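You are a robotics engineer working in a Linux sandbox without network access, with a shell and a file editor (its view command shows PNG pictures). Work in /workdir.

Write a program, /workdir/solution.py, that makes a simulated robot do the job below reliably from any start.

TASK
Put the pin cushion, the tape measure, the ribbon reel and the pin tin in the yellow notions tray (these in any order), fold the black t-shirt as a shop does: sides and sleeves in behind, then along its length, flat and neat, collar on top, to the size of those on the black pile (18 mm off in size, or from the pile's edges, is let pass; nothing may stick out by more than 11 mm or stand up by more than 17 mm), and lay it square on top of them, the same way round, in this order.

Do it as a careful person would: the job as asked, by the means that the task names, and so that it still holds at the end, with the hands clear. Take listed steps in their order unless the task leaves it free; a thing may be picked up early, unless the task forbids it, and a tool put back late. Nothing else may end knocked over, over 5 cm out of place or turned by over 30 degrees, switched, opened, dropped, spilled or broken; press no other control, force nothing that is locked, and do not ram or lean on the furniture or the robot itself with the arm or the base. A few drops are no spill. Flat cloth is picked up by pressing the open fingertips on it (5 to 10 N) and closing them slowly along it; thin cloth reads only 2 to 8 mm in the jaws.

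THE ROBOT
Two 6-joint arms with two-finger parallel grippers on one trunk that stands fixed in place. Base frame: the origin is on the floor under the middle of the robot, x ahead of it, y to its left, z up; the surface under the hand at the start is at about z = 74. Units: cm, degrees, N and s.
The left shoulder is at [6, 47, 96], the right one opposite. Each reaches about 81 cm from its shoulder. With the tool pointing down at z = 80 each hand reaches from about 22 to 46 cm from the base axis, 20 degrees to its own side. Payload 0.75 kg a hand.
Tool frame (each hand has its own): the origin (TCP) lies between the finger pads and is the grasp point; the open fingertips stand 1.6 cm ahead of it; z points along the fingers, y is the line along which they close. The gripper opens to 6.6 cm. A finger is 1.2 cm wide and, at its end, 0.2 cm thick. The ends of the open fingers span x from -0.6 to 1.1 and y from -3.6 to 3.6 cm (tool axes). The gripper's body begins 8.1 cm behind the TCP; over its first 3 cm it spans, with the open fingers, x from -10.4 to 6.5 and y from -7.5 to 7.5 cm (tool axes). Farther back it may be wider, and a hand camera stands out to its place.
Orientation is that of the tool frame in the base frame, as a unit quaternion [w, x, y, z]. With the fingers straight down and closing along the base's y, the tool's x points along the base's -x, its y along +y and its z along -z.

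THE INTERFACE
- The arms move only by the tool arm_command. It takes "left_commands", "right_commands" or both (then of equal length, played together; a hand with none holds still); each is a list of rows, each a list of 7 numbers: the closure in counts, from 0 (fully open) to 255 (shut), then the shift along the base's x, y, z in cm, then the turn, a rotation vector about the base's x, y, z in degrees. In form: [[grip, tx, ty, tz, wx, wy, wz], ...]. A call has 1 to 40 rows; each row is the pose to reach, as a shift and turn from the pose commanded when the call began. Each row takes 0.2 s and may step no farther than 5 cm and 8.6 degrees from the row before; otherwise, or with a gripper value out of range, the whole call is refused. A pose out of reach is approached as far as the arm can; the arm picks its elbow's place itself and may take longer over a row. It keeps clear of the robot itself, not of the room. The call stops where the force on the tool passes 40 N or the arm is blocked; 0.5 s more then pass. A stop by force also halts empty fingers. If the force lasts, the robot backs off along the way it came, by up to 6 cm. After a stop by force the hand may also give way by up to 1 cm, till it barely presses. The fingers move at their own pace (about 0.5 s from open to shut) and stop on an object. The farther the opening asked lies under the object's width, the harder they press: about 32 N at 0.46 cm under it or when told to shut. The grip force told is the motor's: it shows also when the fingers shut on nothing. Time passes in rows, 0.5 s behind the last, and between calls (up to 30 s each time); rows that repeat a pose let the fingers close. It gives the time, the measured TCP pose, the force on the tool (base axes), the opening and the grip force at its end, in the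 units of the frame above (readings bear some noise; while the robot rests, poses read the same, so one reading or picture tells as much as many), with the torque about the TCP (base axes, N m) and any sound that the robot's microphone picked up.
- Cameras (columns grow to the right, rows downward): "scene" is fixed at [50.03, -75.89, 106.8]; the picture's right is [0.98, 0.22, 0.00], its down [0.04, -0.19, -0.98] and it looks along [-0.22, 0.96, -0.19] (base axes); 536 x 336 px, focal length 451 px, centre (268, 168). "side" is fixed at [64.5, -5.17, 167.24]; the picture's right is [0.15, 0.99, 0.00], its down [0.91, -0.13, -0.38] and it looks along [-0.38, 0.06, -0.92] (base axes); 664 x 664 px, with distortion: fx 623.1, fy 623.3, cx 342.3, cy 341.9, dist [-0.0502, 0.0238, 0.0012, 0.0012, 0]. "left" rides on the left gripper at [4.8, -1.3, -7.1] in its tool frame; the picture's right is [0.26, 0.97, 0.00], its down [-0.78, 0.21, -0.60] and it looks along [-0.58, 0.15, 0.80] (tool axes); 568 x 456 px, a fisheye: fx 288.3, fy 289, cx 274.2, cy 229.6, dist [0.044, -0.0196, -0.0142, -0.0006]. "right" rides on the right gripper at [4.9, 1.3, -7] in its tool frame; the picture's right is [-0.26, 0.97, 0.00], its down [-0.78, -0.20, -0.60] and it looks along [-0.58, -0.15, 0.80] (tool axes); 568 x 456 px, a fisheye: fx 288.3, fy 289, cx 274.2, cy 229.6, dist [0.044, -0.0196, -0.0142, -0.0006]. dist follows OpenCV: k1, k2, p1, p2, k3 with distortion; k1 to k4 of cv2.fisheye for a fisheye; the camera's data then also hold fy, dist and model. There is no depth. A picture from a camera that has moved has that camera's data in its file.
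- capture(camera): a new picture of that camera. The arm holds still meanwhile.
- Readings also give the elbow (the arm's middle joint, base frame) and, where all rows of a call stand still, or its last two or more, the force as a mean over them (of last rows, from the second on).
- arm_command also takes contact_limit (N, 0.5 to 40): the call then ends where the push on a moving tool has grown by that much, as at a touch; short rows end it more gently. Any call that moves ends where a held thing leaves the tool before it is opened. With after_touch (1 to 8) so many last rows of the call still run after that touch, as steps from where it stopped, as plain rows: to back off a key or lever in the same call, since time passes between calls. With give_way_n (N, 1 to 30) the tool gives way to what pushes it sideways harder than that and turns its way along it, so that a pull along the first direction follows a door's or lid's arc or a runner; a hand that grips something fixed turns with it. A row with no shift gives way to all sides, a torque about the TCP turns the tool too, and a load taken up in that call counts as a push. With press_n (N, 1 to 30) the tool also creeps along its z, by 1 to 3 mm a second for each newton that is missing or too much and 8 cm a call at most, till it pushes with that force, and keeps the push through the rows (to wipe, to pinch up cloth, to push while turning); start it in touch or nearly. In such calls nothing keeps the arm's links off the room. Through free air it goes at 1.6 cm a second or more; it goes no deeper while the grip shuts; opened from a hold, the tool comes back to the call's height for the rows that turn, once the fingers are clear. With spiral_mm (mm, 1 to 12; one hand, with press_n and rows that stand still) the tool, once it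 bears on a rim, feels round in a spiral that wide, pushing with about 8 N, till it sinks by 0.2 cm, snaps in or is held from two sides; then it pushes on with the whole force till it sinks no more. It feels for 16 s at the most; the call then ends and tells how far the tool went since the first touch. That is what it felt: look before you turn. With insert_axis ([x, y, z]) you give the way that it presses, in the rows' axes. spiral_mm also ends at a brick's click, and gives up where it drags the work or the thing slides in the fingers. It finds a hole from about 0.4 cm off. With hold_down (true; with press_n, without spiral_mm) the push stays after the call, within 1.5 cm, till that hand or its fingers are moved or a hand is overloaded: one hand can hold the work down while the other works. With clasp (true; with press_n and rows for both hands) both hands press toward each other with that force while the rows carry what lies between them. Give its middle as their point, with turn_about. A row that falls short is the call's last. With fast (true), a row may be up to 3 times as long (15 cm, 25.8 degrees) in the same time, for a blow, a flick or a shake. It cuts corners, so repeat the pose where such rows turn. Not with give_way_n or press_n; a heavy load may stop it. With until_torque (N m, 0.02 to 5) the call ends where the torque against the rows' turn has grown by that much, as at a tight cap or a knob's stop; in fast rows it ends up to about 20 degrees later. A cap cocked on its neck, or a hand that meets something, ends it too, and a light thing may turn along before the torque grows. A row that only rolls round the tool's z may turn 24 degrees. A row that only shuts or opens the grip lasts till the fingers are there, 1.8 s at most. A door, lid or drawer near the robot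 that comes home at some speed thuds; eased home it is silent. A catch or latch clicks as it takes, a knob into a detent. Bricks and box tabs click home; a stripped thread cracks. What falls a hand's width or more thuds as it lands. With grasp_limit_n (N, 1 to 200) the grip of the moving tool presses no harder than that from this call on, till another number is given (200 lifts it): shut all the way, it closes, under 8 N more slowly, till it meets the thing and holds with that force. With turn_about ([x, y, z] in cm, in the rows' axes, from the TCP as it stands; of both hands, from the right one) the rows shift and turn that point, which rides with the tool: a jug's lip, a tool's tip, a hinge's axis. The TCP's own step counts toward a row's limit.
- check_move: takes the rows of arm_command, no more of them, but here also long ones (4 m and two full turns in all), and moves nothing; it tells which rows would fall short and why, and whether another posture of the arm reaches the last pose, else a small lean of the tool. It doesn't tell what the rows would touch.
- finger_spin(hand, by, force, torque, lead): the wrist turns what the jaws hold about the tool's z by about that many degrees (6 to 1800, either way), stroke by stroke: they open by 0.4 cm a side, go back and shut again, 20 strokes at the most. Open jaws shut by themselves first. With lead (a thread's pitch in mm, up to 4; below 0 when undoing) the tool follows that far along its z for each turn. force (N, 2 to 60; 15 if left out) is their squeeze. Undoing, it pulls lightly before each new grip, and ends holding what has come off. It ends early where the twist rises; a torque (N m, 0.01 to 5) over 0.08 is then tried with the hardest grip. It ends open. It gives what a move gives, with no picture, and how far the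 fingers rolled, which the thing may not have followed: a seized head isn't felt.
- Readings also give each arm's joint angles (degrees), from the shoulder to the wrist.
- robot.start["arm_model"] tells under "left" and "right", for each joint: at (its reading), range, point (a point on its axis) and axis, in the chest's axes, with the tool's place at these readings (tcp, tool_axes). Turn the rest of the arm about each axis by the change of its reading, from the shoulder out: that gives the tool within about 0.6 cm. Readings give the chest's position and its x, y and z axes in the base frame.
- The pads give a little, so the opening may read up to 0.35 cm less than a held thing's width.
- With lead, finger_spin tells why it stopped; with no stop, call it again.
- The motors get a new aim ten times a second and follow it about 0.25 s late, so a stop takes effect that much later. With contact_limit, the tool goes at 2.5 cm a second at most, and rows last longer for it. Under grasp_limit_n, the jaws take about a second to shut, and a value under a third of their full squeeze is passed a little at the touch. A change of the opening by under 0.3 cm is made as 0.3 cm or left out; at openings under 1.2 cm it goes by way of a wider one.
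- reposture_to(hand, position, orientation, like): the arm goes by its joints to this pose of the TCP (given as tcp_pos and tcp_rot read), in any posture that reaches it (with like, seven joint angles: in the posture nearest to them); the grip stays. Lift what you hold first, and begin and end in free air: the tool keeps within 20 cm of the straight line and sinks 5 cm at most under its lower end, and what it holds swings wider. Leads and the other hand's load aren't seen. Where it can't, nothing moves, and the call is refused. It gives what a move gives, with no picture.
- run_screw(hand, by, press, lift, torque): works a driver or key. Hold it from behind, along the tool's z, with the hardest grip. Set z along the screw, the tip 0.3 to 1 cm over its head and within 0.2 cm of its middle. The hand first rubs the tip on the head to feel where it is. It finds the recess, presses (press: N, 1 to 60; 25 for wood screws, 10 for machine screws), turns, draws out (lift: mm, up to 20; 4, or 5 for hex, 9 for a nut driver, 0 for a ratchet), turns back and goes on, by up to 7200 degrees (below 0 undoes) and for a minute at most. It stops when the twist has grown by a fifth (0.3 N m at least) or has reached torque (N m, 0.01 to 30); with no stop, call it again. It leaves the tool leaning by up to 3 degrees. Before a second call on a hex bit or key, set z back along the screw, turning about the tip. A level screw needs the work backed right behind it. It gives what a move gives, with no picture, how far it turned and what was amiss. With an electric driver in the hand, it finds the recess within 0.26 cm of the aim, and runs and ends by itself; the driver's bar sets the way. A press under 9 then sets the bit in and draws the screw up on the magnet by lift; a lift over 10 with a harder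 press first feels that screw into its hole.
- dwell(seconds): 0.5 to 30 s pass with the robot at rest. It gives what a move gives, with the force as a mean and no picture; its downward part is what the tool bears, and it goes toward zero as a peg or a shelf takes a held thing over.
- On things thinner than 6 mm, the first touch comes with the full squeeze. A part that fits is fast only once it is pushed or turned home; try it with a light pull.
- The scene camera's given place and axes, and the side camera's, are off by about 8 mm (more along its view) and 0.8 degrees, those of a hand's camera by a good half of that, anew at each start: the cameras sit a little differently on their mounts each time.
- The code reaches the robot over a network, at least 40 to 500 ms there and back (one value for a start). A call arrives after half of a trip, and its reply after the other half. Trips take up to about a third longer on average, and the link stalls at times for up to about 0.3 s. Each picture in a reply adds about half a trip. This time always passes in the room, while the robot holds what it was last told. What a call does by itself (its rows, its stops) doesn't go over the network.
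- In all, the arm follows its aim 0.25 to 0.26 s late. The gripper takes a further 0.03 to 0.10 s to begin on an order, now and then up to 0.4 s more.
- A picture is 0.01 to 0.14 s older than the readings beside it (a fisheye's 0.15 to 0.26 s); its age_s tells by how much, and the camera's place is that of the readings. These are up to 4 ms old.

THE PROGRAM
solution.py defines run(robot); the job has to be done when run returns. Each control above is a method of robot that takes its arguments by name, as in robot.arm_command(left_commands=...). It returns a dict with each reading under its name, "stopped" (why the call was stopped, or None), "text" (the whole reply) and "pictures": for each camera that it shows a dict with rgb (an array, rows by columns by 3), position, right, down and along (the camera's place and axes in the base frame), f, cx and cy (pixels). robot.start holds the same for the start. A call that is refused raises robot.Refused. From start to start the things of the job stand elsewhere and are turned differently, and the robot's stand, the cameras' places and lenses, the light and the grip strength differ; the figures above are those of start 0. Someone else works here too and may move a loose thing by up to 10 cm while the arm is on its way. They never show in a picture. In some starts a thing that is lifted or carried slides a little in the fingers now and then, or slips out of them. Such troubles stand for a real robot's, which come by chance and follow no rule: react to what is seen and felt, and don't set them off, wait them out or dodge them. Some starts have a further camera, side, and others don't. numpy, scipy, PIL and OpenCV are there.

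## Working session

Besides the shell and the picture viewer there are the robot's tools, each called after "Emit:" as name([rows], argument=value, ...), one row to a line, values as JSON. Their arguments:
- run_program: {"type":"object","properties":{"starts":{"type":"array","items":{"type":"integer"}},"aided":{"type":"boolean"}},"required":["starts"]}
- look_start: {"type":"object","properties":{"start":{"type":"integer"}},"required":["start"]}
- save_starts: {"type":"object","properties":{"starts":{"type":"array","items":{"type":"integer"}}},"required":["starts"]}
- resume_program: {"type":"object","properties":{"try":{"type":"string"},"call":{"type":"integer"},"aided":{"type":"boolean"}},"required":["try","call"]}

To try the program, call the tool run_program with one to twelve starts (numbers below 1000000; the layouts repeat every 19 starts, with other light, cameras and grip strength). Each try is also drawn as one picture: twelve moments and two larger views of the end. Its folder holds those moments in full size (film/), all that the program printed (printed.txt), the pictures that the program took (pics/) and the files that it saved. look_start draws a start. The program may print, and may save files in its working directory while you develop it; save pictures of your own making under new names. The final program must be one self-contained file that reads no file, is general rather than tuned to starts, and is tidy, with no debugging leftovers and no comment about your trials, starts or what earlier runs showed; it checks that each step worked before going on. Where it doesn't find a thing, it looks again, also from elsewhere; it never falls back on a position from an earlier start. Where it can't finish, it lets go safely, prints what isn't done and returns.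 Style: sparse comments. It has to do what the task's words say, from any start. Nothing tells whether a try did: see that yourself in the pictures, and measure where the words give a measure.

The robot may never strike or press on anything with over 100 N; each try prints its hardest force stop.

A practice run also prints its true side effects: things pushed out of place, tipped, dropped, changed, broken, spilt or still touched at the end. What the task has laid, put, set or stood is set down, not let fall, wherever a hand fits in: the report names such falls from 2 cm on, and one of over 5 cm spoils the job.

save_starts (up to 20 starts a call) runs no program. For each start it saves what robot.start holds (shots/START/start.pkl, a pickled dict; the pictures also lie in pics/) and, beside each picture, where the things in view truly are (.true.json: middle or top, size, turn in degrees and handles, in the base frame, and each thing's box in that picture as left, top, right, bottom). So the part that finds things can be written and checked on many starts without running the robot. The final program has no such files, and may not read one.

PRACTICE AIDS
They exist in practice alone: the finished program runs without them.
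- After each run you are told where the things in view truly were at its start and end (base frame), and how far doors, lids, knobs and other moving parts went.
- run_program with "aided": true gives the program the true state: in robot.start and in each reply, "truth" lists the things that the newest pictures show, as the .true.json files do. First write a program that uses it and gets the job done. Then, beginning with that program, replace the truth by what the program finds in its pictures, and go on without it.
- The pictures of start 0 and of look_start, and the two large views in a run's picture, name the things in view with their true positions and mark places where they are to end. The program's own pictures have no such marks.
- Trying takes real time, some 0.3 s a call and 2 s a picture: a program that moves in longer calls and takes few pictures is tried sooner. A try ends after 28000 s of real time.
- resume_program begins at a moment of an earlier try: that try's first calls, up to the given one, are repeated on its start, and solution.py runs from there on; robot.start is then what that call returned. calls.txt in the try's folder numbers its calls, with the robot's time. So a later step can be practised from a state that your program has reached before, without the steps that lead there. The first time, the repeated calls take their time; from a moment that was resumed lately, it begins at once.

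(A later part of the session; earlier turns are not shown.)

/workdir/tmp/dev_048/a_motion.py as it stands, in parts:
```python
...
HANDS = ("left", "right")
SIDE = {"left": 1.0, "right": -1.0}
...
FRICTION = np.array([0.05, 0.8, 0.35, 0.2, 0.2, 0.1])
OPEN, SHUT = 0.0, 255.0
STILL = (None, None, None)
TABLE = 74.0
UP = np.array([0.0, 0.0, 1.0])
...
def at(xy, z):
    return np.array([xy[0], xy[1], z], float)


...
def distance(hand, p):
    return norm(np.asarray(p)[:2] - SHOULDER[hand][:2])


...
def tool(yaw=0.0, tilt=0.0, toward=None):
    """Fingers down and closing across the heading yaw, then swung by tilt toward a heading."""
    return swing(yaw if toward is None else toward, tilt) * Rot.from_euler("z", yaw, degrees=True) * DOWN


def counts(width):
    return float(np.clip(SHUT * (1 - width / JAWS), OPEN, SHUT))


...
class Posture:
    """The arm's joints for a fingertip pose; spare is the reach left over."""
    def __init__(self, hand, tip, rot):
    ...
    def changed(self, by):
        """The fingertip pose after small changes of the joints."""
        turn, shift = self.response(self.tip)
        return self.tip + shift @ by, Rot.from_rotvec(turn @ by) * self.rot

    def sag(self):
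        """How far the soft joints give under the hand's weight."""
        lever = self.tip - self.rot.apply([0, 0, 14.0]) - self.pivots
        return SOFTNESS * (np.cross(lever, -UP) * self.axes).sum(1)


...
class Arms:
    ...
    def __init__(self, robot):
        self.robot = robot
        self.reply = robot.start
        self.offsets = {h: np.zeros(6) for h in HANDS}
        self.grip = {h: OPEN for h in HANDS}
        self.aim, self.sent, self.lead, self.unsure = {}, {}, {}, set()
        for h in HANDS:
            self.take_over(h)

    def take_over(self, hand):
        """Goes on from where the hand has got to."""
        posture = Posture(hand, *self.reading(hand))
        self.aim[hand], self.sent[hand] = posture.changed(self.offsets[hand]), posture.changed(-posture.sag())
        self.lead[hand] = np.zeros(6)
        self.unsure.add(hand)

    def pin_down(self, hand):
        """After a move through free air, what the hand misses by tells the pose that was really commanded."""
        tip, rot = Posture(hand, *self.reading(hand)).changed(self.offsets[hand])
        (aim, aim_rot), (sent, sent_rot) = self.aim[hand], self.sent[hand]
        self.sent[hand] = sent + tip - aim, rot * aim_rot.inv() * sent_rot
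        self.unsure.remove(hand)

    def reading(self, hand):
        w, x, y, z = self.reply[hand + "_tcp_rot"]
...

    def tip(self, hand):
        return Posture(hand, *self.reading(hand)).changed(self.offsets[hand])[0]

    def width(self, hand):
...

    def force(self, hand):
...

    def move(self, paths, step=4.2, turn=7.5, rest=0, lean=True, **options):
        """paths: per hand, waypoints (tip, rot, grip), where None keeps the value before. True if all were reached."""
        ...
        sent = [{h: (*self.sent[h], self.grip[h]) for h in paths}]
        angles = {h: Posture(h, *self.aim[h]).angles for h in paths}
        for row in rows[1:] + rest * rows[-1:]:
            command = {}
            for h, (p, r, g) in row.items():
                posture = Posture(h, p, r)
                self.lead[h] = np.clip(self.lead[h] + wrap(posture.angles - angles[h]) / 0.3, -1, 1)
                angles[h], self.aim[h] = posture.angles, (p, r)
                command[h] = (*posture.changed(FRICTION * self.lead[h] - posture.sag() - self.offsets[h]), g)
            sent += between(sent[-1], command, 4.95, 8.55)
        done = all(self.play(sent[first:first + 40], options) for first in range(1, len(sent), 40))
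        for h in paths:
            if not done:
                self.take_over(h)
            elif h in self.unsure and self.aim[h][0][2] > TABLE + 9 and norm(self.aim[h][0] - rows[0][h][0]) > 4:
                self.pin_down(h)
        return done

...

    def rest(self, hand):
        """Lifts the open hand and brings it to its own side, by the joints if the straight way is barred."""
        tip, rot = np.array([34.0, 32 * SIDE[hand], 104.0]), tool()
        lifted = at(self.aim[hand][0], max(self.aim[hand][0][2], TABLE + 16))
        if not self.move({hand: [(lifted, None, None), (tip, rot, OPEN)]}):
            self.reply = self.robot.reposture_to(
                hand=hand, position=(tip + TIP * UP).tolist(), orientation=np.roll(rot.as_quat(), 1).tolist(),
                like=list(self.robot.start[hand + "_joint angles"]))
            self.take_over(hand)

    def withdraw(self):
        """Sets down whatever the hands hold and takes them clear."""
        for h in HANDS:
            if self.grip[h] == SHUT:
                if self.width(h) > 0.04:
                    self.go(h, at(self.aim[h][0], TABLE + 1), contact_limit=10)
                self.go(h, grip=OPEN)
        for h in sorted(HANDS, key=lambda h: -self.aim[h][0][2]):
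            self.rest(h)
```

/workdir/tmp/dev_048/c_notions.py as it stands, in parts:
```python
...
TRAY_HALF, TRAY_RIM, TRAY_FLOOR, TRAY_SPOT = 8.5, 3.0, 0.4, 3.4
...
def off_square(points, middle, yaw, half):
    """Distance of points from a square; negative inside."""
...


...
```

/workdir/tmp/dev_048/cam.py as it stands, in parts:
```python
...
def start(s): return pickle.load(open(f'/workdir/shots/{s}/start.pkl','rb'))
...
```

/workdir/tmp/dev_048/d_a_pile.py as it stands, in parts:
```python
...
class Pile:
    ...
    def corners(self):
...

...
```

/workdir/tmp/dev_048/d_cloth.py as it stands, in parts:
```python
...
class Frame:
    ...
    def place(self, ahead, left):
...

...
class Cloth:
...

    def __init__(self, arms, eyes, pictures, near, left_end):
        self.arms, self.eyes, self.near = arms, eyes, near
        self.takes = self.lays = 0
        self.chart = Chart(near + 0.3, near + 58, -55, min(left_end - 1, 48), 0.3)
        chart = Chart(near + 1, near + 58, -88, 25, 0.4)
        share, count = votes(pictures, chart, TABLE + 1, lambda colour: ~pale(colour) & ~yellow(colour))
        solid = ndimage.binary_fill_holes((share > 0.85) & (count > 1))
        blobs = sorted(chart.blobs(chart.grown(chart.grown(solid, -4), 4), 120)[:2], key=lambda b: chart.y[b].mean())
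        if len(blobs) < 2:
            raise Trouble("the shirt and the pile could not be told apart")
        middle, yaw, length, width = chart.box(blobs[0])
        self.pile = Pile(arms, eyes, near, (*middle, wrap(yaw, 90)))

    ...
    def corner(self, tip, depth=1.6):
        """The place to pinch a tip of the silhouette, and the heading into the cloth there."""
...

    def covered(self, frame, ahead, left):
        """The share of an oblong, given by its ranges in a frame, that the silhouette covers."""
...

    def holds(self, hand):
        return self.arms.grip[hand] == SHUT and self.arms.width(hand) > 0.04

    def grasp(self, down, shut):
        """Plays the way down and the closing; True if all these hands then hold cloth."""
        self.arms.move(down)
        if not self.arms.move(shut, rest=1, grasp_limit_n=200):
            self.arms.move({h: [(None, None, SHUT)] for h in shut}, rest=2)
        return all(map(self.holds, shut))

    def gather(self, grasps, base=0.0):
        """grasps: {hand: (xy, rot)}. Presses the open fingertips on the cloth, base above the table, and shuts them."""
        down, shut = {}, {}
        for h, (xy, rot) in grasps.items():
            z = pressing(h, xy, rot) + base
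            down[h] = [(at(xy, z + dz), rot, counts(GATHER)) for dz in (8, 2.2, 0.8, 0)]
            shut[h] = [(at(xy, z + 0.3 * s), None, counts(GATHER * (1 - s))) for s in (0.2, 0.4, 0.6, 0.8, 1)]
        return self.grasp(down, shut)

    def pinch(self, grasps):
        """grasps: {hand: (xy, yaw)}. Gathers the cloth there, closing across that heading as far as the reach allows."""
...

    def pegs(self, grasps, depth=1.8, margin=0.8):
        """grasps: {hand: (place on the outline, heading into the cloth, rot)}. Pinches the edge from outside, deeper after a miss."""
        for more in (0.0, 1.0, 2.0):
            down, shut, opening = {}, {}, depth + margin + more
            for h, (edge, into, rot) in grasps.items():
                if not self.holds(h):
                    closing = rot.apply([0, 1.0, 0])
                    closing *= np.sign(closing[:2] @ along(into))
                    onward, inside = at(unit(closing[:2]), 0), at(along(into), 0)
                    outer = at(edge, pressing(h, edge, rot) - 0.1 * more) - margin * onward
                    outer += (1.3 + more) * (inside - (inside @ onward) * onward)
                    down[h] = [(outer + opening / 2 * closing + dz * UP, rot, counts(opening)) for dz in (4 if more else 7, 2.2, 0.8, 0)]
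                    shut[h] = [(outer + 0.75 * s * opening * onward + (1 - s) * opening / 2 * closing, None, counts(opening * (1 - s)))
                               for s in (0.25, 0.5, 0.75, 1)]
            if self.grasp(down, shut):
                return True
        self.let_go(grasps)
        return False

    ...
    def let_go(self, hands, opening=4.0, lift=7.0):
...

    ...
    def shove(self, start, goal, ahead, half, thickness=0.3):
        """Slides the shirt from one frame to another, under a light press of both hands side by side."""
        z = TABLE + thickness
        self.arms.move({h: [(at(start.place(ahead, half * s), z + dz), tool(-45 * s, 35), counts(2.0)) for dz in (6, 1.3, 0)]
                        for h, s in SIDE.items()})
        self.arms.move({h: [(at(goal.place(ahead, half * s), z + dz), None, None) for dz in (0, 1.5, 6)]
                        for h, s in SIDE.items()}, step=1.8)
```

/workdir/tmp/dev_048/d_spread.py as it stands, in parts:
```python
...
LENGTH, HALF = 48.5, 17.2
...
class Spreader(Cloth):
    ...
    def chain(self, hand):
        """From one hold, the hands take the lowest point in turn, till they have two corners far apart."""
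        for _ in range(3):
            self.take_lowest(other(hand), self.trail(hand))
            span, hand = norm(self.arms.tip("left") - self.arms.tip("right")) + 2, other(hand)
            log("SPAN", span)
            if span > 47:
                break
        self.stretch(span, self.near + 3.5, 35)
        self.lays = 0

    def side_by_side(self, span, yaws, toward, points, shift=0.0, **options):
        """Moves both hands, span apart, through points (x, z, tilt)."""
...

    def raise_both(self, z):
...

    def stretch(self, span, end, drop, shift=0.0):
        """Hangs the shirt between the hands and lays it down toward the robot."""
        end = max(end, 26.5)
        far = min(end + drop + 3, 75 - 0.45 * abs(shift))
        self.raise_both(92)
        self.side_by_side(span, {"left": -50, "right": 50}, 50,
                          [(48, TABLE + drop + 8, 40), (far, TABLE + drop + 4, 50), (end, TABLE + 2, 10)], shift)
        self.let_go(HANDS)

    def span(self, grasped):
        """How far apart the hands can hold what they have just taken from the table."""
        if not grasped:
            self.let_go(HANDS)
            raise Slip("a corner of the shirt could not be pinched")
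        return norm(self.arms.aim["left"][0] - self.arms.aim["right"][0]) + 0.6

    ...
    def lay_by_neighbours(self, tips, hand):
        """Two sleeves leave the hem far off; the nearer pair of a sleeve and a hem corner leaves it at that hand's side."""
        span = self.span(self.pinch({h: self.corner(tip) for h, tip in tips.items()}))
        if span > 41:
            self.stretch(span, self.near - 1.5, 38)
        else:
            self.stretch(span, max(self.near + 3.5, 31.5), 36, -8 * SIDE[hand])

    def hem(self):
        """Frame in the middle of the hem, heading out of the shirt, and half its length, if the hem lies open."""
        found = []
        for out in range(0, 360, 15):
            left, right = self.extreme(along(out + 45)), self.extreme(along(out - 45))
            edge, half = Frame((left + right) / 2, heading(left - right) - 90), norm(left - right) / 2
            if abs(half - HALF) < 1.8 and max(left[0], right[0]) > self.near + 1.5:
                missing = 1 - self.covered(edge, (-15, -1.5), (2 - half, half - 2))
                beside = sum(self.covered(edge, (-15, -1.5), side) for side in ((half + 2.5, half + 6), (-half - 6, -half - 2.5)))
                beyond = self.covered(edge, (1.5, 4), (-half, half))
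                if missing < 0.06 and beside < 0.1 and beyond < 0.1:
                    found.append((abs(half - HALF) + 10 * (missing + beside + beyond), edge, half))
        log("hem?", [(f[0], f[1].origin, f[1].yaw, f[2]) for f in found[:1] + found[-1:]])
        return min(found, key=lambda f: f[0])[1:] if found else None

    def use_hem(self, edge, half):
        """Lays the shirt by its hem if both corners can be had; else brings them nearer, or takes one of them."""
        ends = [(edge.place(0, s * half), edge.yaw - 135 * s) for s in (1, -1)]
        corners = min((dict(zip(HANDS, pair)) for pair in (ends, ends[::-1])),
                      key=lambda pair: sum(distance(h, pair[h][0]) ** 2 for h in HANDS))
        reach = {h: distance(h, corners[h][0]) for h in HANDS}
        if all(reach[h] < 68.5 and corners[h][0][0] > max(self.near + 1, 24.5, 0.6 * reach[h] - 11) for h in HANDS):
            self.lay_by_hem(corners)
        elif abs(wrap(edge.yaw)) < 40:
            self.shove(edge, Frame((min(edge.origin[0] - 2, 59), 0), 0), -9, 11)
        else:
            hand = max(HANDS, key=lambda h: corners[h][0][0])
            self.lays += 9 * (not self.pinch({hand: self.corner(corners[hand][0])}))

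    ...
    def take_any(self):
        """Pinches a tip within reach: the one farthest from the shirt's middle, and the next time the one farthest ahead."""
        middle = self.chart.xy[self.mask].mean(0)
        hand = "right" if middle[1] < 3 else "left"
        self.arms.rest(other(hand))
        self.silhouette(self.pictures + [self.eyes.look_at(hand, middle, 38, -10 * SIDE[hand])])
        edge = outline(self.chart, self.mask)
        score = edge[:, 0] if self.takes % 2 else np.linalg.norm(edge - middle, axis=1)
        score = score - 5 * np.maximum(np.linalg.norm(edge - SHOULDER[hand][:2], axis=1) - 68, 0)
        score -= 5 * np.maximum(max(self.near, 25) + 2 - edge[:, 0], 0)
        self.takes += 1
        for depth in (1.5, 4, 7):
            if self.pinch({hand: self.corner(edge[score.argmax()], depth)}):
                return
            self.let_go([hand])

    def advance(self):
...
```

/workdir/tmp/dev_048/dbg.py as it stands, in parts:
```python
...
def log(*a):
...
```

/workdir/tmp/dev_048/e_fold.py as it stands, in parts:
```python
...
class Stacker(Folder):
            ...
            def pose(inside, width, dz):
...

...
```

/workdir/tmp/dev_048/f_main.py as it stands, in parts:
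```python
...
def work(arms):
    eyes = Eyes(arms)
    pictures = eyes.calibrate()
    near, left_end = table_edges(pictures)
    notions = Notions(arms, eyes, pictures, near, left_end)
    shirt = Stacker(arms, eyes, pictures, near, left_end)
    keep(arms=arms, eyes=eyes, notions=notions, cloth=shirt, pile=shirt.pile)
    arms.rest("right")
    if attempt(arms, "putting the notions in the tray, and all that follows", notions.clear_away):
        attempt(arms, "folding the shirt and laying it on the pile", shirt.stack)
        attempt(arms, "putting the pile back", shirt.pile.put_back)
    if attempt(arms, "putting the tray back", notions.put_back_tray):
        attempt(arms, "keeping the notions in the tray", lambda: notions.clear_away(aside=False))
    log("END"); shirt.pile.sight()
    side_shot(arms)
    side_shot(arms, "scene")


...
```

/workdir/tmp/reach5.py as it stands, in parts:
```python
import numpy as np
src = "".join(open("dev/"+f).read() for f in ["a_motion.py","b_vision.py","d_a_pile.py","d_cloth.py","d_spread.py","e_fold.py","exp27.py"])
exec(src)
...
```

```bash
cd /workdir; for s in 2014 2016 2017 2019 2021 2023 2031 2032; do echo == $s; grep -h " SIDES \| CORNER \| STRIP \| COLLAR \| BUNDLE \| ONPILE \| TAUT " runs/048_start$s/log.txt | cut -c8-260; done
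```

```text
== 2014
SIDES [9.6, 9.9, 10.2, 10.2, 10.5, 10.5, 10.5, 10.5]
SIDES [9.6, 9.6, 9.9, 9.9, 9.9, 9.6, 9.9, 9.9]
CORNER left [3.04, 16.71]
CORNER left [-0.65, 8.95]
CORNER left [-0.65, 8.95]
CORNER right [2.04, -18.38]
CORNER right [0.64, -9.66]
CORNER right [0.64, -9.66]
STRIP [51.3, 0.55] 1.16 49.64 20.92 {'left': -24.75, 'right': -24.47} [[10.2, 10.6, 11.0, 10.8, 10.8, 10.6, 10.4, 10.2, 10.3, 10.1, 9.8], [10.5, 10.7, 10.9, 10.9, 11.1, 11.0, 10.3, 10.2, 9.8, 10.1, 9.7]]
COLLAR end 38.93 38.13 -11.0 9.4 [62.14, -0.03]
BUNDLE [51.71, -0.16] 1.9 25.38 21.54 11.69
BUNDLE [43.87, 7.86] -5.14 25.75 21.62 11.43
BUNDLE [64.51, 0.38] 0.05 24.61 21.79 11.51
BUNDLE [64.56, 0.38] 0.44 24.65 21.79 11.38
TAUT 10.7 9.5
ONPILE [-0.54, -0.15] 4.53 [22.52, 21.76] 0.82 [-2.36, -1.14]
== 2016
SIDES [9.5, 9.7, 10.0, 10.2, 10.5, 10.4, 10.6, 10.6]
SIDES [8.8, 9.1, 9.4, 9.4, 9.3, 9.3, 9.4, 9.4]
CORNER left [3.61, 16.47]
CORNER left [-0.04, 9.08]
CORNER left [-0.04, 9.08]
CORNER right [5.35, -18.07]
CORNER right [0.44, -9.89]
CORNER right [0.44, -9.89]
STRIP [50.24, 1.94] -6.77 48.5 20.08 {'left': -24.15, 'right': -24.09} [[9.4, 9.9, 10.0, 9.8, 10.0, 9.8, 10.2, 10.4, 10.5, 10.3, 10.4], [9.4, 9.8, 10.0, 9.9, 10.0, 10.2, 10.3, 10.3, 10.4, 10.3, 10.4]]
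COLLAR end 37.87 37.07 -10.2 9.0 [60.74, 0.09]
BUNDLE [51.05, 1.37] -8.73 24.39 20.03 10.26
BUNDLE [42.49, 7.8] 10.94 25.3 20.04 10.26
BUNDLE [66.32, 0.5] 3.39 26.07 19.98 10.19
BUNDLE [66.47, 0.58] 3.43 25.71 19.89 10.17
TAUT 9.75 8.77
ONPILE [-0.19, 0.83] -2.51 [22.13, 22.62] 1.5 0
== 2017
SIDES [9.7, 9.8, 10.2, 10.2, 10.3, 10.3, 10.4, 10.5]
SIDES [9.5, 10.0, 10.0, 10.2, 10.4, 10.1, 10.3, 10.3]
CORNER left [2.49, 17.13]
CORNER left [-0.18, 8.51]
CORNER left [-0.18, 8.51]
CORNER right [3.47, -18.31]
CORNER right [-0.46, -9.79]
CORNER right [-0.46, -9.79]
STRIP [51.01, -0.13] 2.88 48.97 20.76 {'left': -24.41, 'right': -24.33} [[10.4, 10.6, 10.8, 10.7, 10.9, 10.5, 10.4, 10.3, 10.1, 9.8, 9.4], [10.4, 10.8, 10.6, 10.7, 10.8, 10.6, 10.4, 10.2, 10.3, 10.1, 9.6]]
COLLAR end 38.36 38.16 -11.2 9.4 [62.15, -0.47]
BUNDLE [51.82, -1.16] 1.46 24.9 21.16 11.04
BUNDLE [43.67, 8.45] 12.69 25.07 21.29 10.98
BUNDLE [66.74, 0.19] 2.51 26.35 21.29 10.93
BUNDLE [66.83, 0.17] 2.63 26.2 21.29 10.99
TAUT 10.45 9.4
ONPILE [-0.25, 0.37] 1.21 [22.63, 21.93] 0.79 [-2.68, -0.66]
== 2019
SIDES [10.0, 10.6, 10.6, 10.6, 10.5, 10.5, 10.2, 10.2]
SIDES [9.8, 9.8, 9.8, 9.8, 9.6, 9.6, 9.6, 9.9]
CORNER left [4.11, 16.95]
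CORNER left [0.38, 9.15]
CORNER left [0.38, 9.15]
CORNER right [2.52, -16.95]
CORNER right [0.13, -10.1]
CORNER right [0.13, -10.1]
STRIP [54.79, 0.02] 5.06 48.48 20.95 {'left': -23.81, 'right': -24.07} [[10.4, 10.8, 11.1, 10.9, 10.9, 10.7, 10.4, 10.2, 9.9, 9.7, 9.5], [10.7, 10.9, 10.9, 10.6, 10.5, 10.5, 10.4, 10.3, 10.3, 10.2, 10.5]]
COLLAR end 37.68 36.88 -9.8 11.8 [60.65, 1.54]
BUNDLE [50.3, 1.04] 4.03 25.12 21.71 11.22
BUNDLE [43.14, 8.7] -1.49 25.74 21.97 11.14
BUNDLE [66.02, 0.47] -0.85 26.39 21.84 11.16
BUNDLE [66.03, 0.49] -0.7 26.38 21.81 11.13
TAUT 10.71 9.5
ONPILE [-0.19, 0.08] 1.33 [21.11, 22.25] 0.67 [-2.42, -1.28]
== 2021
SIDES [10.5, 10.6, 10.7, 10.7, 10.8, 10.8, 10.9, 10.6]
SIDES [9.9, 10.1, 10.4, 10.3, 10.6, 10.5, 10.4, 10.4]
CORNER left [3.07, 17.72]
CORNER left [0.43, 9.4]
CORNER left [0.43, 9.4]
CORNER right [2.31, -18.27]
CORNER right [-0.12, -9.19]
CORNER right [-0.12, -9.19]
STRIP [53.59, 0.38] 1.24 48.31 20.7 {'left': -23.78, 'right': -24.13} [[10.7, 10.8, 10.8, 10.6, 10.4, 10.5, 10.3, 9.8, 9.6, 9.4, 9.4], [10.3, 10.9, 11.1, 11.0, 10.9, 10.5, 10.4, 10.0, 10.0, 9.9, 9.8]]
COLLAR end 37.61 36.81 -10.4 10.6 [60.8, 0.63]
BUNDLE [51.72, 0.06] 2.89 25.02 21.59 11.4
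BUNDLE [42.5, 9.8] -14.79 25.0 21.59 11.17
BUNDLE [66.67, 0.63] -1.74 25.8 21.64 11.3
BUNDLE [66.72, 0.62] -1.25 25.79 21.61 11.22
TAUT 10.61 9.49
ONPILE [-0.12, 0.0] 1.89 [22.76, 21.32] 1.85 [-2.98, 1.03]
== 2023
SIDES [9.8, 10.1, 10.1, 10.1, 10.2, 10.2, 10.2, 10.2]
SIDES [9.7, 10.3, 10.6, 10.6, 10.5, 10.5, 10.5, 10.5]
CORNER left [4.17, 17.1]
CORNER left [0.05, 9.56]
CORNER left [0.05, 9.56]
CORNER right [3.05, -18.61]
CORNER right [0.25, -9.64]
CORNER right [0.25, -9.64]
STRIP [51.24, 0.48] 0.3 49.57 20.14 {'left': -24.7, 'right': -24.79} [[10.6, 10.6, 10.6, 10.3, 10.1, 10.1, 9.8, 10.1, 10.1, 9.9, 9.9], [10.4, 10.7, 10.7, 10.4, 10.4, 10.0, 10.0, 10.0, 10.0, 9.9, 9.6]]
COLLAR end 39.03 37.83 -9.6 10.8 [61.83, 1.14]
BUNDLE [51.82, 0.64] 3.86 24.89 21.24 11.01
BUNDLE [42.28, 8.37] 36.5 22.52 24.18 13.13
SIDES [10.3, 10.4, 10.4, 10.5, 10.5, 10.6, 10.6, 10.7]
SIDES [9.8, 10.1, 10.0, 10.0, 9.9, 9.8, 9.8, 10.0]
CORNER left [3.39, 17.26]
CORNER left [-0.17, 8.97]
CORNER left [-0.17, 8.97]
CORNER right [3.18, -18.45]
CORNER right [-0.14, -9.34]
CORNER right [-0.14, -9.34]
STRIP [51.96, 0.25] 1.55 49.61 20.79 {'left': -24.67, 'right': -24.81} [[10.4, 10.8, 10.6, 10.7, 10.5, 10.6, 10.4, 10.3, 10.3, 9.9, 9.7], [10.3, 10.5, 10.7, 10.6, 10.5, 10.4, 10.6, 10.5, 10.4, 10.0, 9.8]]
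COLLAR end 39.04 37.84 -10.6 10.0 [61.84, 0.22]
BUNDLE [52.13, -0.24] 6.32 24.62 21.46 11.27
BUNDLE [43.83, 7.92] -3.0 25.67 21.31 11.16
BUNDLE [66.97, 0.25] -1.83 25.96 21.25 11.13
BUNDLE [67.14, 0.22] -1.08 25.65 21.23 11.01
TAUT 10.42 9.44
ONPILE [-0.02, -0.31] 0.28 [23.25, 21.74] 1.43 [-2.01, -0.92]
== 2031
SIDES [9.3, 9.6, 10.0, 10.0, 10.0, 10.1, 10.1, 10.1]
SIDES [9.6, 9.6, 9.9, 9.8, 9.8, 9.8, 9.7, 9.4]
CORNER left [3.98, 17.43]
CORNER left [-0.19, 8.55]
CORNER left [-0.19, 8.55]
CORNER right [4.09, -18.59]
CORNER right [0.74, -10.38]
CORNER right [0.74, -10.38]
STRIP [55.23, 0.08] 3.3 50.13 19.16 {'left': -24.72, 'right': -24.33} [[9.4, 9.9, 9.9, 9.8, 9.7, 9.7, 9.6, 9.5, 9.5, 9.4, 9.3], [10.1, 10.2, 10.0, 9.8, 9.5, 9.3, 9.4, 9.4, 9.2, 9.5, 9.6]]
COLLAR end 39.09 38.29 -10.4 8.4 [62.29, -0.52]
BUNDLE [52.87, -1.08] 1.22 25.2 20.59 10.42
BUNDLE [44.4, 7.77] -1.05 25.66 20.67 10.56
BUNDLE [67.3, 0.07] 1.55 26.68 20.63 10.52
BUNDLE [67.16, 0.05] 1.6 26.98 20.62 10.46
TAUT 10.11 9.46
ONPILE [-0.2, -1.59] 2.75 [22.07, 22.43] 1.22 0
== 2032
SIDES [8.9, 9.3, 9.3, 9.3, 9.6, 9.6, 9.7, 9.7]
SIDES [9.7, 9.6, 9.6, 9.6, 9.6, 9.6, 9.5, 9.5]
CORNER left [4.04, 16.25]
CORNER left [0.1, 9.2]
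CORNER left [0.1, 9.2]
CORNER right [3.53, -17.99]
CORNER right [0.21, -9.71]
CORNER right [0.21, -9.71]
STRIP [51.52, 0.32] -1.6 49.28 19.56 {'left': -24.36, 'right': -24.53} [[9.6, 9.8, 10.0, 9.8, 9.7, 9.9, 10.1, 10.0, 9.9, 9.8, 9.7], [9.4, 9.8, 9.6, 10.0, 10.1, 10.2, 9.7, 9.8, 9.6, 9.8, 9.9]]
COLLAR end 38.58 37.58 -10.2 9.0 [61.55, -0.56]
BUNDLE [52.0, -0.42] -0.11 25.21 19.93 10.21
BUNDLE [44.44, 8.15] -7.2 25.75 20.43 10.48
BUNDLE [67.0, 0.08] 0.14 26.44 20.17 10.32
BUNDLE [67.0, 0.08] 0.06 26.42 20.21 10.31
TAUT 9.91 9.01
ONPILE [-0.25, 0.48] -0.55 [23.2, 20.72] 0.79 [-2.06, 0.42]
```

```bash
cd /workdir; python tmp/top.py 048; cat tmp/top.py
```

```text
start2014 284 corners [[-12.0, 10.1], [-9.9, -12.6], [10.9, -8.5], [8.4, 10.8]] hem [[7.2, 2.6], [8.6, -6.7]] neck [10.7 -0.6] mean [-1.8 -0.9] top 83.2
start2016 324 corners [[-16.0, -3.0], [9.5, -9.3], [11.1, 11.4], [-14.7, 12.6]] hem [[11.1, 3.6], [5.3, -10.6]] neck [ 0.4 12.1] mean [-4.2  3.9] top 84.7
start2017 258 corners [[-11.2, 11.4], [-10.4, -11.0], [9.6, -10.3], [9.8, 11.2]] hem [[9.0, 3.6], [7.6, -5.1]] neck [11.5 -1.6] mean [-1.2  0.1] top 83.4
start2019 239 corners [[-12.7, 11.1], [-11.1, -11.7], [9.1, -11.1], [9.8, 10.6]] hem [[8.2, 5.8], [7.2, -7.2]] neck [10.6 -1.5] mean [-2.  -0.4] top 83.1
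start2021 248 corners [[-11.8, -10.3], [10.4, -9.2], [10.5, 9.6], [-11.0, 12.3]] hem [[10.5, 3.1], [10.1, -3.7]] neck [9.8 1.5] mean [-1.5  0.5] top 84.0
start2023 381 corners [[-11.5, 10.0], [-9.1, -12.1], [10.7, -10.6], [9.9, 10.4]] hem [[10.8, 2.6], [11.2, -5.2]] neck [11.2 -1. ] mean [-0.3 -0.5] top 83.1
start2031 274 corners [[-16.4, 4.4], [-9.5, -15.5], [9.8, -11.3], [9.9, 6.8]] hem [[4.0, 10.5], [8.9, -6.0]] neck [ -1.7 -12.6] mean [-4.8 -3.9] top 84.2
start2032 275 corners [[-11.3, -9.9], [10.0, -10.2], [10.3, 10.3], [-12.0, 11.1]] hem [[8.9, 2.3], [10.0, -5.0]] neck [11.5 -0.9] mean [-1.5  0.2] top 83.2
"""top.py RUN... : right-hand picture before each ONPILE, rectified in the top slab's frame, with truth; below it the scene view"""
import sys,pickle,glob,json,re,numpy as np
exec("".join(open("dev/"+f).read() for f in ["a_motion.py","b_vision.py"]))
from PIL import Image
def recs(f):
    out=[]
    with open(f,'rb') as fh:
        while True:
            try: out.append(pickle.load(fh))
            except EOFError: return out
def nums(d,cam): return sorted(glob.glob(d+'/pics/*_%s.png'%cam),key=lambda f:int(f.split('/')[-1].split('_')[0]))
tiles=[]
for d in sum([sorted(glob.glob('runs/'+a+'*')) for a in sys.argv[1:]],[]):
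    shots=recs(d+'/shots.pkl'); e,cl=recs(d+'/calib.pkl')[-1]
    L=open(d+'/log.txt').read().split('\n')
    sh=[s for s in shots if s[1]=='right']; F=dict((s[0],(s,f)) for s,f in zip(sh[::-1],nums(d,'right')[::-1]))
    for i,l in enumerate(L):
        if 'ONPILE' not in l: continue
        n=int(re.search(r'#(\d+) pic right',[x for x in L[:i] if 'pic right' in x][-1])[1]); s,f=F[n]
        t=s[4] or []; sl=sorted([x for x in t if 'folded' in x['name']],key=lambda x:x['centre'][2]); sh_=[x for x in t if x['name']=='black t-shirt']
        if not sl or sl[-1]['centre'][2]<78.5:
            for s2 in shots[::-1]:
                sl=[x for x in s2[4] or [] if 'folded' in x['name'] and x['centre'][2]>78.5]
                if sl and s2[0]<n: break
        if sl: yaw=sl[-1]['yaw']+90; c=np.array(sl[-1]['centre'][:2])
        else:
            v=eval(re.search(r'TOP (\[.*?\])',[x for x in L[:i] if ' TOP ' in x][-1])[1]); c,yaw=np.array(v[:2]),v[2]
        p=Picture({**s[2],'rgb':np.array(Image.open(f).convert('RGB'))},s[1],*s[3]); p.correct(e[s[1]]); S=14
        g=np.stack(np.meshgrid(np.arange(16,-16,-1/S),np.arange(15,-15,-1/S),indexing='ij'),-1)
        uv=p.pixels(np.dstack([c+turned(g,yaw),np.full(g.shape[:2],81.3)])).astype(np.float32)
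        im=cv2.remap(p.rgb,uv,None,cv2.INTER_CUBIC).astype(float); m=np.median(im[100:-100,80:-80]); im=np.clip(110*(im/m)**1.2,0,255).astype(np.uint8).copy()
        px=lambda q:(int((15-q[1])*S),int((16-q[0])*S))
        cv2.rectangle(im,px((11.6,10.2)),px((-11.6,-10.2)),(0,255,0),1); cv2.rectangle(im,px((13.4,12)),px((-13.4,-12)),(255,0,0),1)
        loc=lambda q:turned(np.array(q[:2])-c,-yaw); top=0
        if sh_:
            h=sh_[0]; top=h['top_z']
            for q in h['corners']: cv2.circle(im,px(loc(q)),3,(255,255,0),-1)
            for q in h['own_corners']: cv2.circle(im,px(loc(q)),3,(0,255,255),-1)
            cv2.circle(im,px(loc(h['neck'])),3,(255,0,255),-1)
            print(d[9:],s[0],'corners',[loc(q).round(1).tolist() for q in h['corners']],'hem',[loc(q).round(1).tolist() for q in h['own_corners'][:2]],'neck',loc(h['neck']).round(1),'mean',loc(h['centre']).round(1),'top',top)
        cv2.putText(im,'%s top %.1f'%(d[5:],top),(3,14),0,0.5,(0,0,255),1)
        k=int(f.split('/')[-1].split('_')[0]); sc=[x for x in nums(d,'scene') if int(x.split('/')[-1].split('_')[0])>k]
        low=np.zeros((280,im.shape[1],3),np.uint8)
        if sc:
            j=json.load(open(sc[0][:-4]+'.json')); j=j.get('camera',j); q=np.array([j['right'],j['down'],j['along']])@(np.r_[c,80]-j['position']); u,v=j['f']*q[:2]/q[2]+[j['cx'],j['cy']]; w=17*j['f']/q[2]
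            low=np.array(Image.open(sc[0]).convert('RGB').crop((u-w,v-w*2/3,u+w,v+w*2/3)).resize(low.shape[1::-1],Image.BICUBIC)); low=(255*(low/255.)**0.6).astype(np.uint8)
        tiles.append(np.vstack([im,low]))
n=min(int(__import__('os').environ.get('C',4)),len(tiles)); tiles+=[0*tiles[0]]*(-len(tiles)%n)
Image.fromarray(np.vstack([np.hstack(tiles[i:i+n]) for i in range(0,len(tiles),n)])).save('tmp/a.png')
```

View /workdir/tmp/a.png

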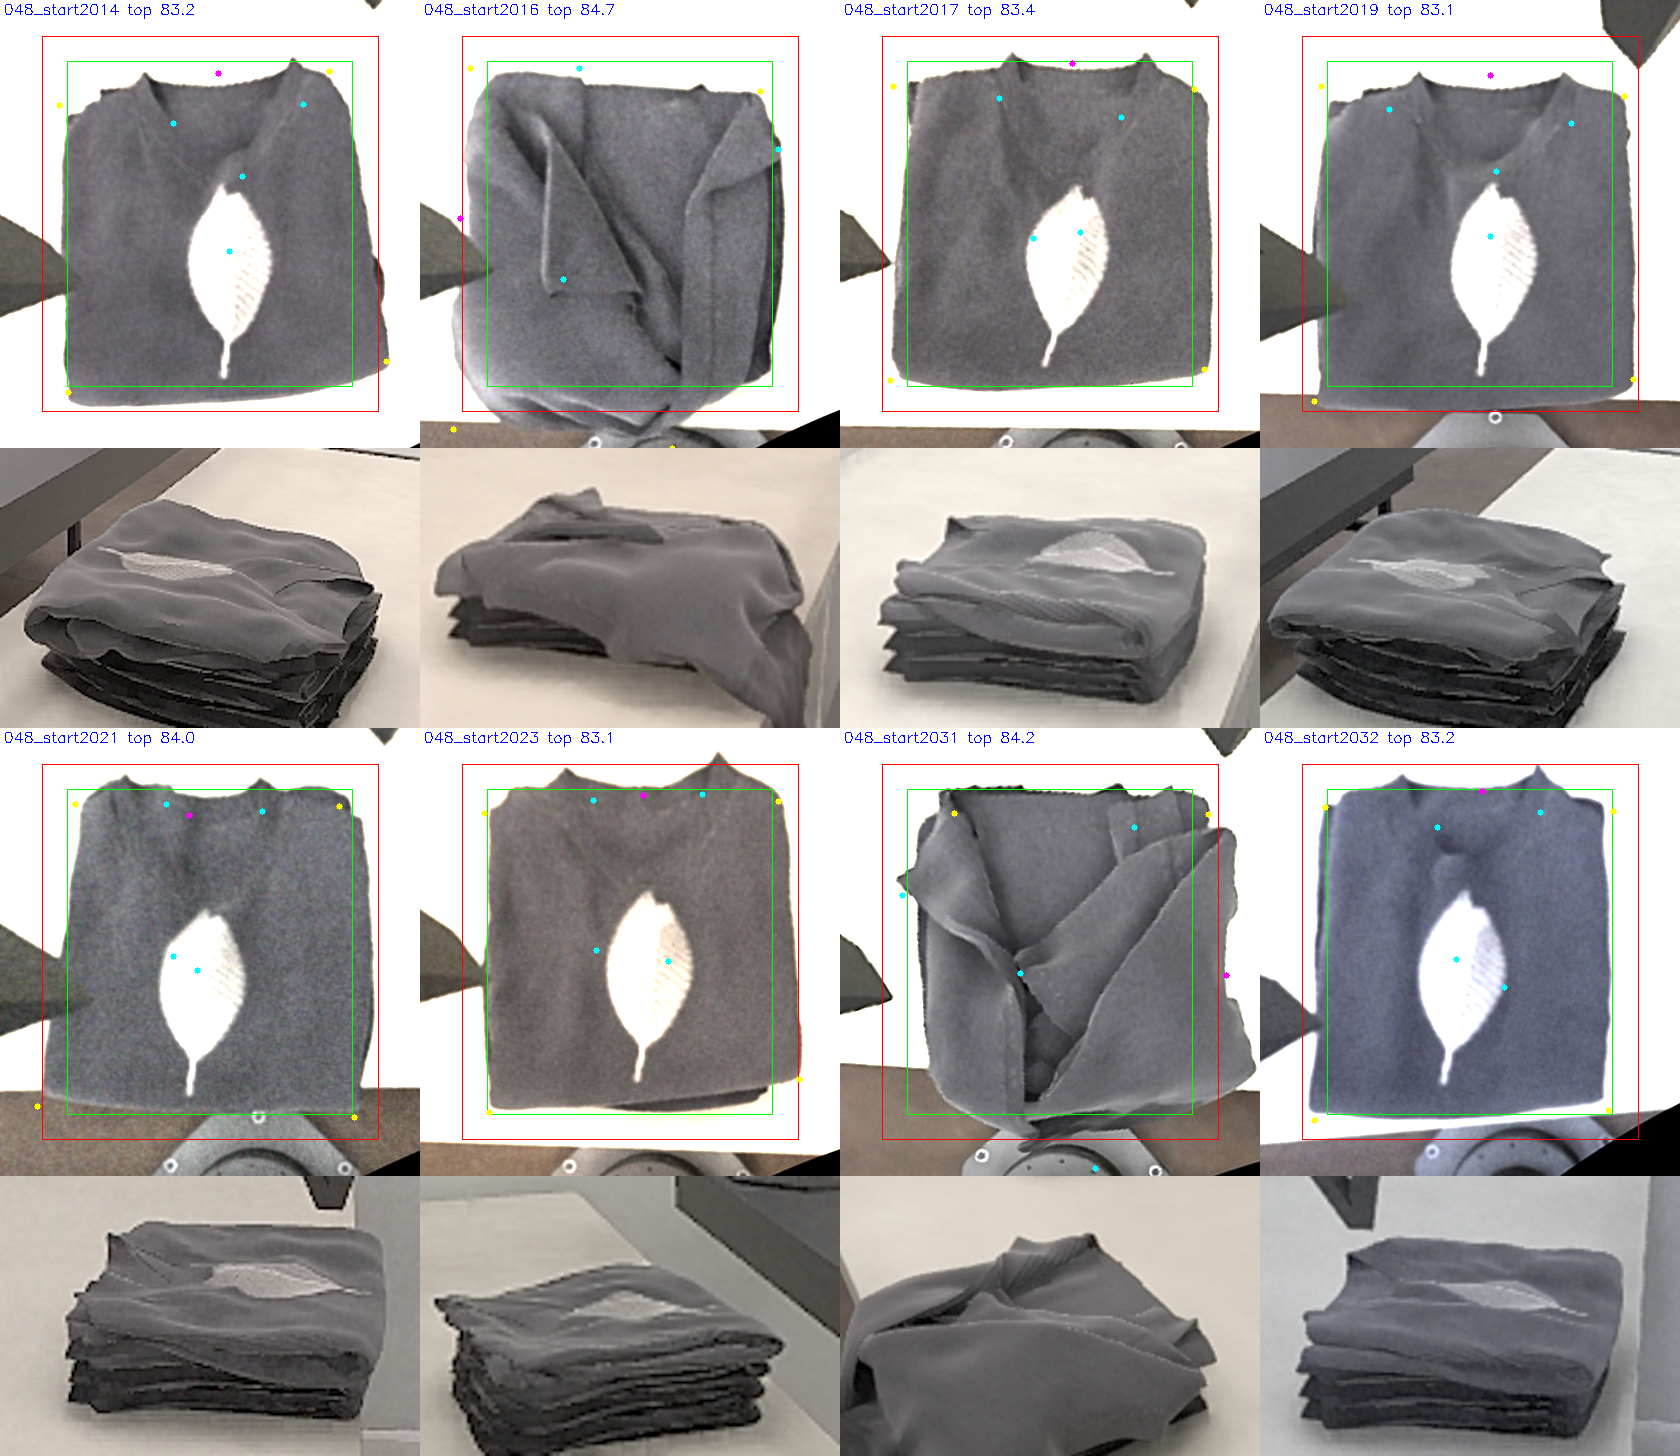

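```bash
cd /workdir; python - <<'E'
import re
def sub(f, a, b, n=1):
    s=open('dev/'+f).read()
    assert s.count(a)>=1, (f,a)
    assert n is None or s.count(a)==n, (f,a,s.count(a))
    open('dev/'+f,'w').write(s.replace(a,b))

# ---- arms
sub('a_motion.py','''        self.grip = {h: OPEN for h in HANDS}
''','''        self.grip = {h: OPEN for h in HANDS}
        self.level, self.touches = {h: 0.0 for h in HANDS}, {h: [] for h in HANDS}
''')
sub('a_motion.py','''self.aim[hand], self.sent[hand] = posture.changed(self.offsets[hand]), posture.changed(-posture.sag())''',
 '''self.aim[hand], self.sent[hand] = self.pose(hand), posture.changed(-posture.sag())''')
sub('a_motion.py','''        tip, rot = Posture(hand, *self.reading(hand)).changed(self.offsets[hand])
        (aim, aim_rot), (sent, sent_rot) = self.aim[hand], self.sent[hand]
''','''        (tip, rot), (aim, aim_rot), (sent, sent_rot) = self.pose(hand), self.aim[hand], self.sent[hand]
''')
sub('a_motion.py','''    def tip(self, hand):
        return Posture(hand, *self.reading(hand)).changed(self.offsets[hand])[0]
''','''    def pose(self, hand):
        """The reading, less what is known of its error."""
        tip, rot = Posture(hand, *self.reading(hand)).changed(self.offsets[hand])
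        return tip - self.level[hand] * UP, rot

    def tip(self, hand):
        return self.pose(hand)[0]
''')
sub('a_motion.py','''                command[h] = (*posture.changed(FRICTION * self.lead[h] - posture.sag() - self.offsets[h]), g)
''','''                p, r = posture.changed(FRICTION * self.lead[h] - posture.sag() - self.offsets[h])
                command[h] = (p + self.level[h] * UP, r, g)
''')
sub('a_motion.py','''    def rest(self, hand):
''','''    def stiffness(self, hand):
        return 700 / distance(hand, self.aim[hand][0])

    def bear_on(self, paths, force):
        """Plays paths that end on a surface and sinks till each hand bears on it; returns how far each sank."""
        sunk = dict.fromkeys(paths, 0.0)
        done = self.move(paths)
        for _ in range(4):
            steps = {h: 4.5 / self.stiffness(h) for h in paths if self.force(h)[2] < force}
            if done and steps:
                done = self.move({h: [(self.aim[h][0] - steps[h] * UP, None, None)] for h in steps})
                sunk.update({h: sunk[h] + steps[h] for h in steps})
        return sunk

    def note_touch(self, hand, higher):
        """The table was felt that much higher than expected; the hand's heights follow the recent touches."""
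        self.touches[hand].append(self.level[hand] + higher)
        change = float(np.clip(np.median(self.touches[hand][-7:]), -1, 1)) - self.level[hand]
        self.level[hand] += change
        self.aim[hand] = self.aim[hand][0] - change * UP, self.aim[hand][1]

    def rest(self, hand):
''')
sub('a_motion.py','''                if self.width(h) > 0.04:''','''                if self.width(h) > EMPTY:''')
sub('a_motion.py','''OPEN, SHUT = 0.0, 255.0''','''OPEN, SHUT, EMPTY = 0.0, 255.0, 0.075''')

# ---- cloth
sub('d_cloth.py','''    def __init__(self, arms, eyes, pictures, near, left_end):
        self.arms, self.eyes, self.near = arms, eyes, near
        self.takes = self.lays = 0
''','''    def __init__(self, arms, eyes, notions, pictures, near, left_end):
        self.arms, self.eyes, self.notions, self.near = arms, eyes, notions, near
        self.takes = self.lays = self.misses = 0
''')
sub('d_cloth.py','''self.arms.width(hand) > 0.04''','''self.arms.width(hand) > EMPTY''')
sub('d_cloth.py','''    def grasp(self, down, shut):
        """Plays the way down and the closing; True if all these hands then hold cloth."""
        self.arms.move(down)
        if not self.arms.move(shut, rest=1, grasp_limit_n=200):
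            self.arms.move({h: [(None, None, SHUT)] for h in shut}, rest=2)
        return all(map(self.holds, shut))
''','''    def grasp(self, down, shut, on_table=True):
        """Plays the way down, makes sure of the press, and plays the closing; True if all these hands then hold cloth."""
        arms = self.arms
        sunk = arms.bear_on(down, 4.5 + min(self.misses, 3))
        higher = {h: (arms.force(h)[2] - 7) / arms.stiffness(h) - sunk[h] for h in down}
        if arms.reply["stopped"]:
            return False
        if not arms.move({h: [(p - sunk[h] * UP, r, g) for p, r, g in shut[h]] for h in shut}, rest=1, grasp_limit_n=200):
            if arms.reply["stopped"]:
                return False
            arms.move({h: [(None, None, SHUT)] for h in shut}, rest=2)
        held = list(filter(self.holds, shut))
        for h in held * on_table:
            log("TOUCH", h, distance(h, arms.aim[h][0]), sunk[h], arms.level[h] + higher[h])
            arms.note_touch(h, higher[h])
        self.misses = 0 if len(held) == len(shut) else self.misses + 1
        return not self.misses
''')
sub('d_cloth.py','''        return self.grasp(down, shut)

    def pinch(''','''        return self.grasp(down, shut, not base)

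    def pinch(''')
sub('d_cloth.py','''    def pegs(self''','''    def take_tips(self, tips, depths=(1.6, 3, 4.5)):
        """tips: {hand: a tip of the silhouette}. Pinches them, farther in after a miss."""
        for depth in depths:
            if self.pinch({h: self.corner(tip, depth) for h, tip in tips.items() if not self.holds(h)}):
                return True
        self.let_go(tips)
        return False

    def pegs(self''')
sub('d_cloth.py','''        z = TABLE + thickness
        self.arms.move({h: [(at(start.place(ahead, half * s), z + dz), tool(-45 * s, 35), counts(2.0)) for dz in (6, 1.3, 0)]
                        for h, s in SIDE.items()})
        self.arms.move({h: [(at(goal.place(ahead, half * s), z + dz), None, None) for dz in (0, 1.5, 6)]
''','''        z = TABLE + thickness
        sunk = self.arms.bear_on({h: [(at(start.place(ahead, half * s), z + dz), tool(-45 * s, 35), counts(2.0)) for dz in (6, 1.3, 0)]
                                  for h, s in SIDE.items()}, 3.3)
        self.arms.move({h: [(at(goal.place(ahead, half * s), z + dz), None, None) for dz in (-sunk[h], 1.5, 6)]
''')
sub('f_main.py','Stacker(arms, eyes, pictures,','Stacker(arms, eyes, notions, pictures,')

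# ---- spreading
sub('d_spread.py','self.stretch(span, self.near + 3.5, 35)','self.stretch(span, 28, 35)')
sub('d_spread.py','''        """Hangs the shirt between the hands and lays it down toward the robot."""
        end = max(end, 26.5)
        far = min(end + drop + 3, 75 - 0.45 * abs(shift))
        self.raise_both(92)
        self.side_by_side(span, {"left": -50, "right": 50}, 50,
                          [(48, TABLE + drop + 8, 40), (far, TABLE + drop + 4, 50), (end, TABLE + 2, 10)], shift)
''','''        """Hangs the shirt between the hands and lays it down toward the robot, but not past the table's edge."""
        far, stop = min(end + drop + 3, 75 - 0.45 * abs(shift)), max(end, self.near + 3.5)
        short = (stop - end) / (far - end)
        self.raise_both(92)
        self.side_by_side(span, {"left": -50, "right": 50}, 50,
                          [(48, TABLE + drop + 8, 40), (far, TABLE + drop + 4, 50),
                           (stop, TABLE + 2 + short * (drop + 2), 10 + 40 * short), (stop, TABLE + 2, 10)], shift)
''')
sub('d_spread.py','''        if not grasped:
            self.let_go(HANDS)
            raise''','''        if not grasped:
            raise''')
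sub('d_spread.py','''        span = self.span(self.pinch({h: self.corner(tip) for h, tip in tips.items()}))
        if span > 41:
            self.stretch(span, self.near - 1.5, 38)''','''        span = self.span(self.take_tips(tips))
        if span > 41:
            self.stretch(span, 27, 38)''')
sub('d_spread.py','''            if abs(half - HALF) < 1.8 and max(left[0], right[0]) > self.near + 1.5:
                missing = 1 - self.covered(edge, (-15, -1.5), (2 - half, half - 2))
                beside = sum(self.covered(edge, (-15, -1.5), side) for''','''            if -3 < half - HALF < 1.8 and max(left[0], right[0]) > self.near + 1.5:
                missing = 1 - self.covered(edge, (-15, -1.5), (2 - half, half - 2))
                beside = sum(self.covered(edge, (-12, -1.5), side) for''')
sub('d_spread.py','''(not self.pinch({hand: self.corner(corners[hand][0])}))''','''(not self.take_tips({hand: corners[hand][0]}))''')
sub('d_spread.py','''        self.takes += 1
        for depth in (1.5, 4, 7):
            if self.pinch({hand: self.corner(edge[score.argmax()], depth)}):
                return
            self.let_go([hand])
''','''        score -= 5 * np.maximum(7 - off_square(edge, *self.notions.tray, TRAY_HALF), 0)
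        self.takes += 1
        self.take_tips({hand: edge[score.argmax()]}, (1.5, 4, 7))
''')
E
grep -h "hem?" runs/048_*/log.txt | cut -c8-200 | grep -v "hem? \[\]" | head -40; grep -h "hem?" runs/048_*/log.txt | grep -c "hem? \[\]"
```

```text
hem? [[0.39, [63.45, -2.8], -2.05, 16.81], [0.23, [63.3, -2.95], -2.53, 16.97]]
hem? [[0.47, [40.2, 18.5], 61.87, 17.18], [0.8, [39.9, 18.5], 62.33, 17.44]]
hem? [[0.1, [58.35, -2.2], 1.01, 17.1], [0.1, [58.35, -2.2], 1.01, 17.1]]
hem? [[0.94, [45.7, -14.05], -97.77, 16.65], [2.32, [47.05, -14.95], -93.89, 15.49]]
hem? [[0.33, [58.3, -1.3], 5.1, 16.87], [0.33, [58.3, -1.3], 5.1, 16.87]]
hem? [[0.15, [57.9, 0.65], 6.06, 17.05], [0.02, [57.75, 0.5], 5.51, 17.18]]
hem? [[0.55, [60.7, -4.15], 0.52, 16.65], [0.55, [60.7, -4.15], 0.52, 16.65]]
hem? [[0.2, [59.05, 0.8], 0.49, 17.4], [0.2, [59.05, 0.8], 0.49, 17.4]]
hem? [[1.0, [64.6, -0.4], 0.53, 16.2], [0.7, [64.3, -0.7], -0.52, 16.5]]
hem? [[0.21, [58.0, 1.4], -1.48, 17.41], [0.36, [57.85, 1.25], -1.96, 17.56]]
hem? [[0.23, [59.05, -5.05], -3.04, 16.97], [0.23, [59.05, -5.05], -3.04, 16.97]]
hem? [[0.4, [68.9, -0.4], -1.02, 16.8], [0.4, [68.9, -0.4], -1.02, 16.8]]
hem? [[0.25, [60.35, 0.35], -0.51, 16.95], [0.25, [60.35, 0.35], -0.51, 16.95]]
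hem? [[0.55, [59.6, -2.35], 1.03, 16.65], [0.4, [59.45, -2.5], 0.51, 16.8]]
hem? [[0.36, [64.6, -4.9], -4.09, 16.84], [0.36, [64.6, -4.9], -4.09, 16.84]]
hem? [[0.25, [69.75, 0.65], 0.51, 16.95], [0.25, [69.75, 0.65], 0.51, 16.95]]
hem? [[0.25, [58.65, -0.25], -0.51, 16.95], [0.25, [58.65, -0.25], -0.51, 16.95]]
hem? [[0.26, [61.8, -5.5], -4.93, 17.46], [0.26, [61.8, -5.5], -4.93, 17.46]]
hem? [[0.39, [58.45, -4.9], -2.05, 16.81], [0.39, [58.45, -4.9], -2.05, 16.81]]
47
```

```bash
cd /workdir; cat tmp/seq.py; python tmp/seq.py 048
```

```text
"""seq.py RUN... : one row per run: the surveys that follow STEP or precede STRIP"""
exec(open('tmp/ld.py').read())
import glob,re
box=[float(v) for v in os.environ.get('B','17 82 -38 42').split()]
ch=Chart(*box,(box[1]-box[0])/float(os.environ.get('H',170))); rows=[]
C=int(os.environ.get('C',10))
for d in sum([sorted(glob.glob('runs/'+a+'*')) for a in sys.argv[1:]],[]):
    P=pics(d); L=open(d+'/log.txt').read().split('\n'); ks=[]; on=False
    for i,l in enumerate(L):
        if l.endswith('STEP'): on=True
        if l.endswith('FLAT'): on=False
        m=re.search(r'#(\d+) pic right',l)
        if on and m and 'pic left' in L[i-1]: ks.append(int(m[1]))
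    ims=[]
    for k1 in ks[1:][:int(os.environ.get('N',99))]:
        kk=[k1-1,k1]; views=[P[k].top(ch,TABLE+.3) for k in kk]
        w=[s*1.0/(1+np.linalg.norm(ch.xy-P[k].place[:2],axis=-1))**6*(1+1e4*~dark(c)) for k,(c,s) in zip(kk,views)]
        im=show(np.where((w[0]>w[1])[...,None],views[0][0],views[1][0])*1.6,views[0][1]|views[-1][1],.8)
        t=P[k1].truth.get('black t-shirt')
        if t and 'own_corners' in t:
            for i,q in enumerate(t['own_corners']+[t['neck']]): cv2.putText(im,'0123N'[i],tuple((px(ch,q)+[-4,4]).tolist()),0,.42,(0,160,0) if i in (0,3) else (255,0,200),1)
        cv2.putText(im,'%s:%d'%(d[14:],k1),(4,12),0,.42,(255,0,0)); ims.append(im)
    rows+=ims+([0*ims[0]]*(-len(ims)%C) if os.environ.get('R') and ims else [])
cv2.imwrite('tmp/a.png',tile(rows,C))
```

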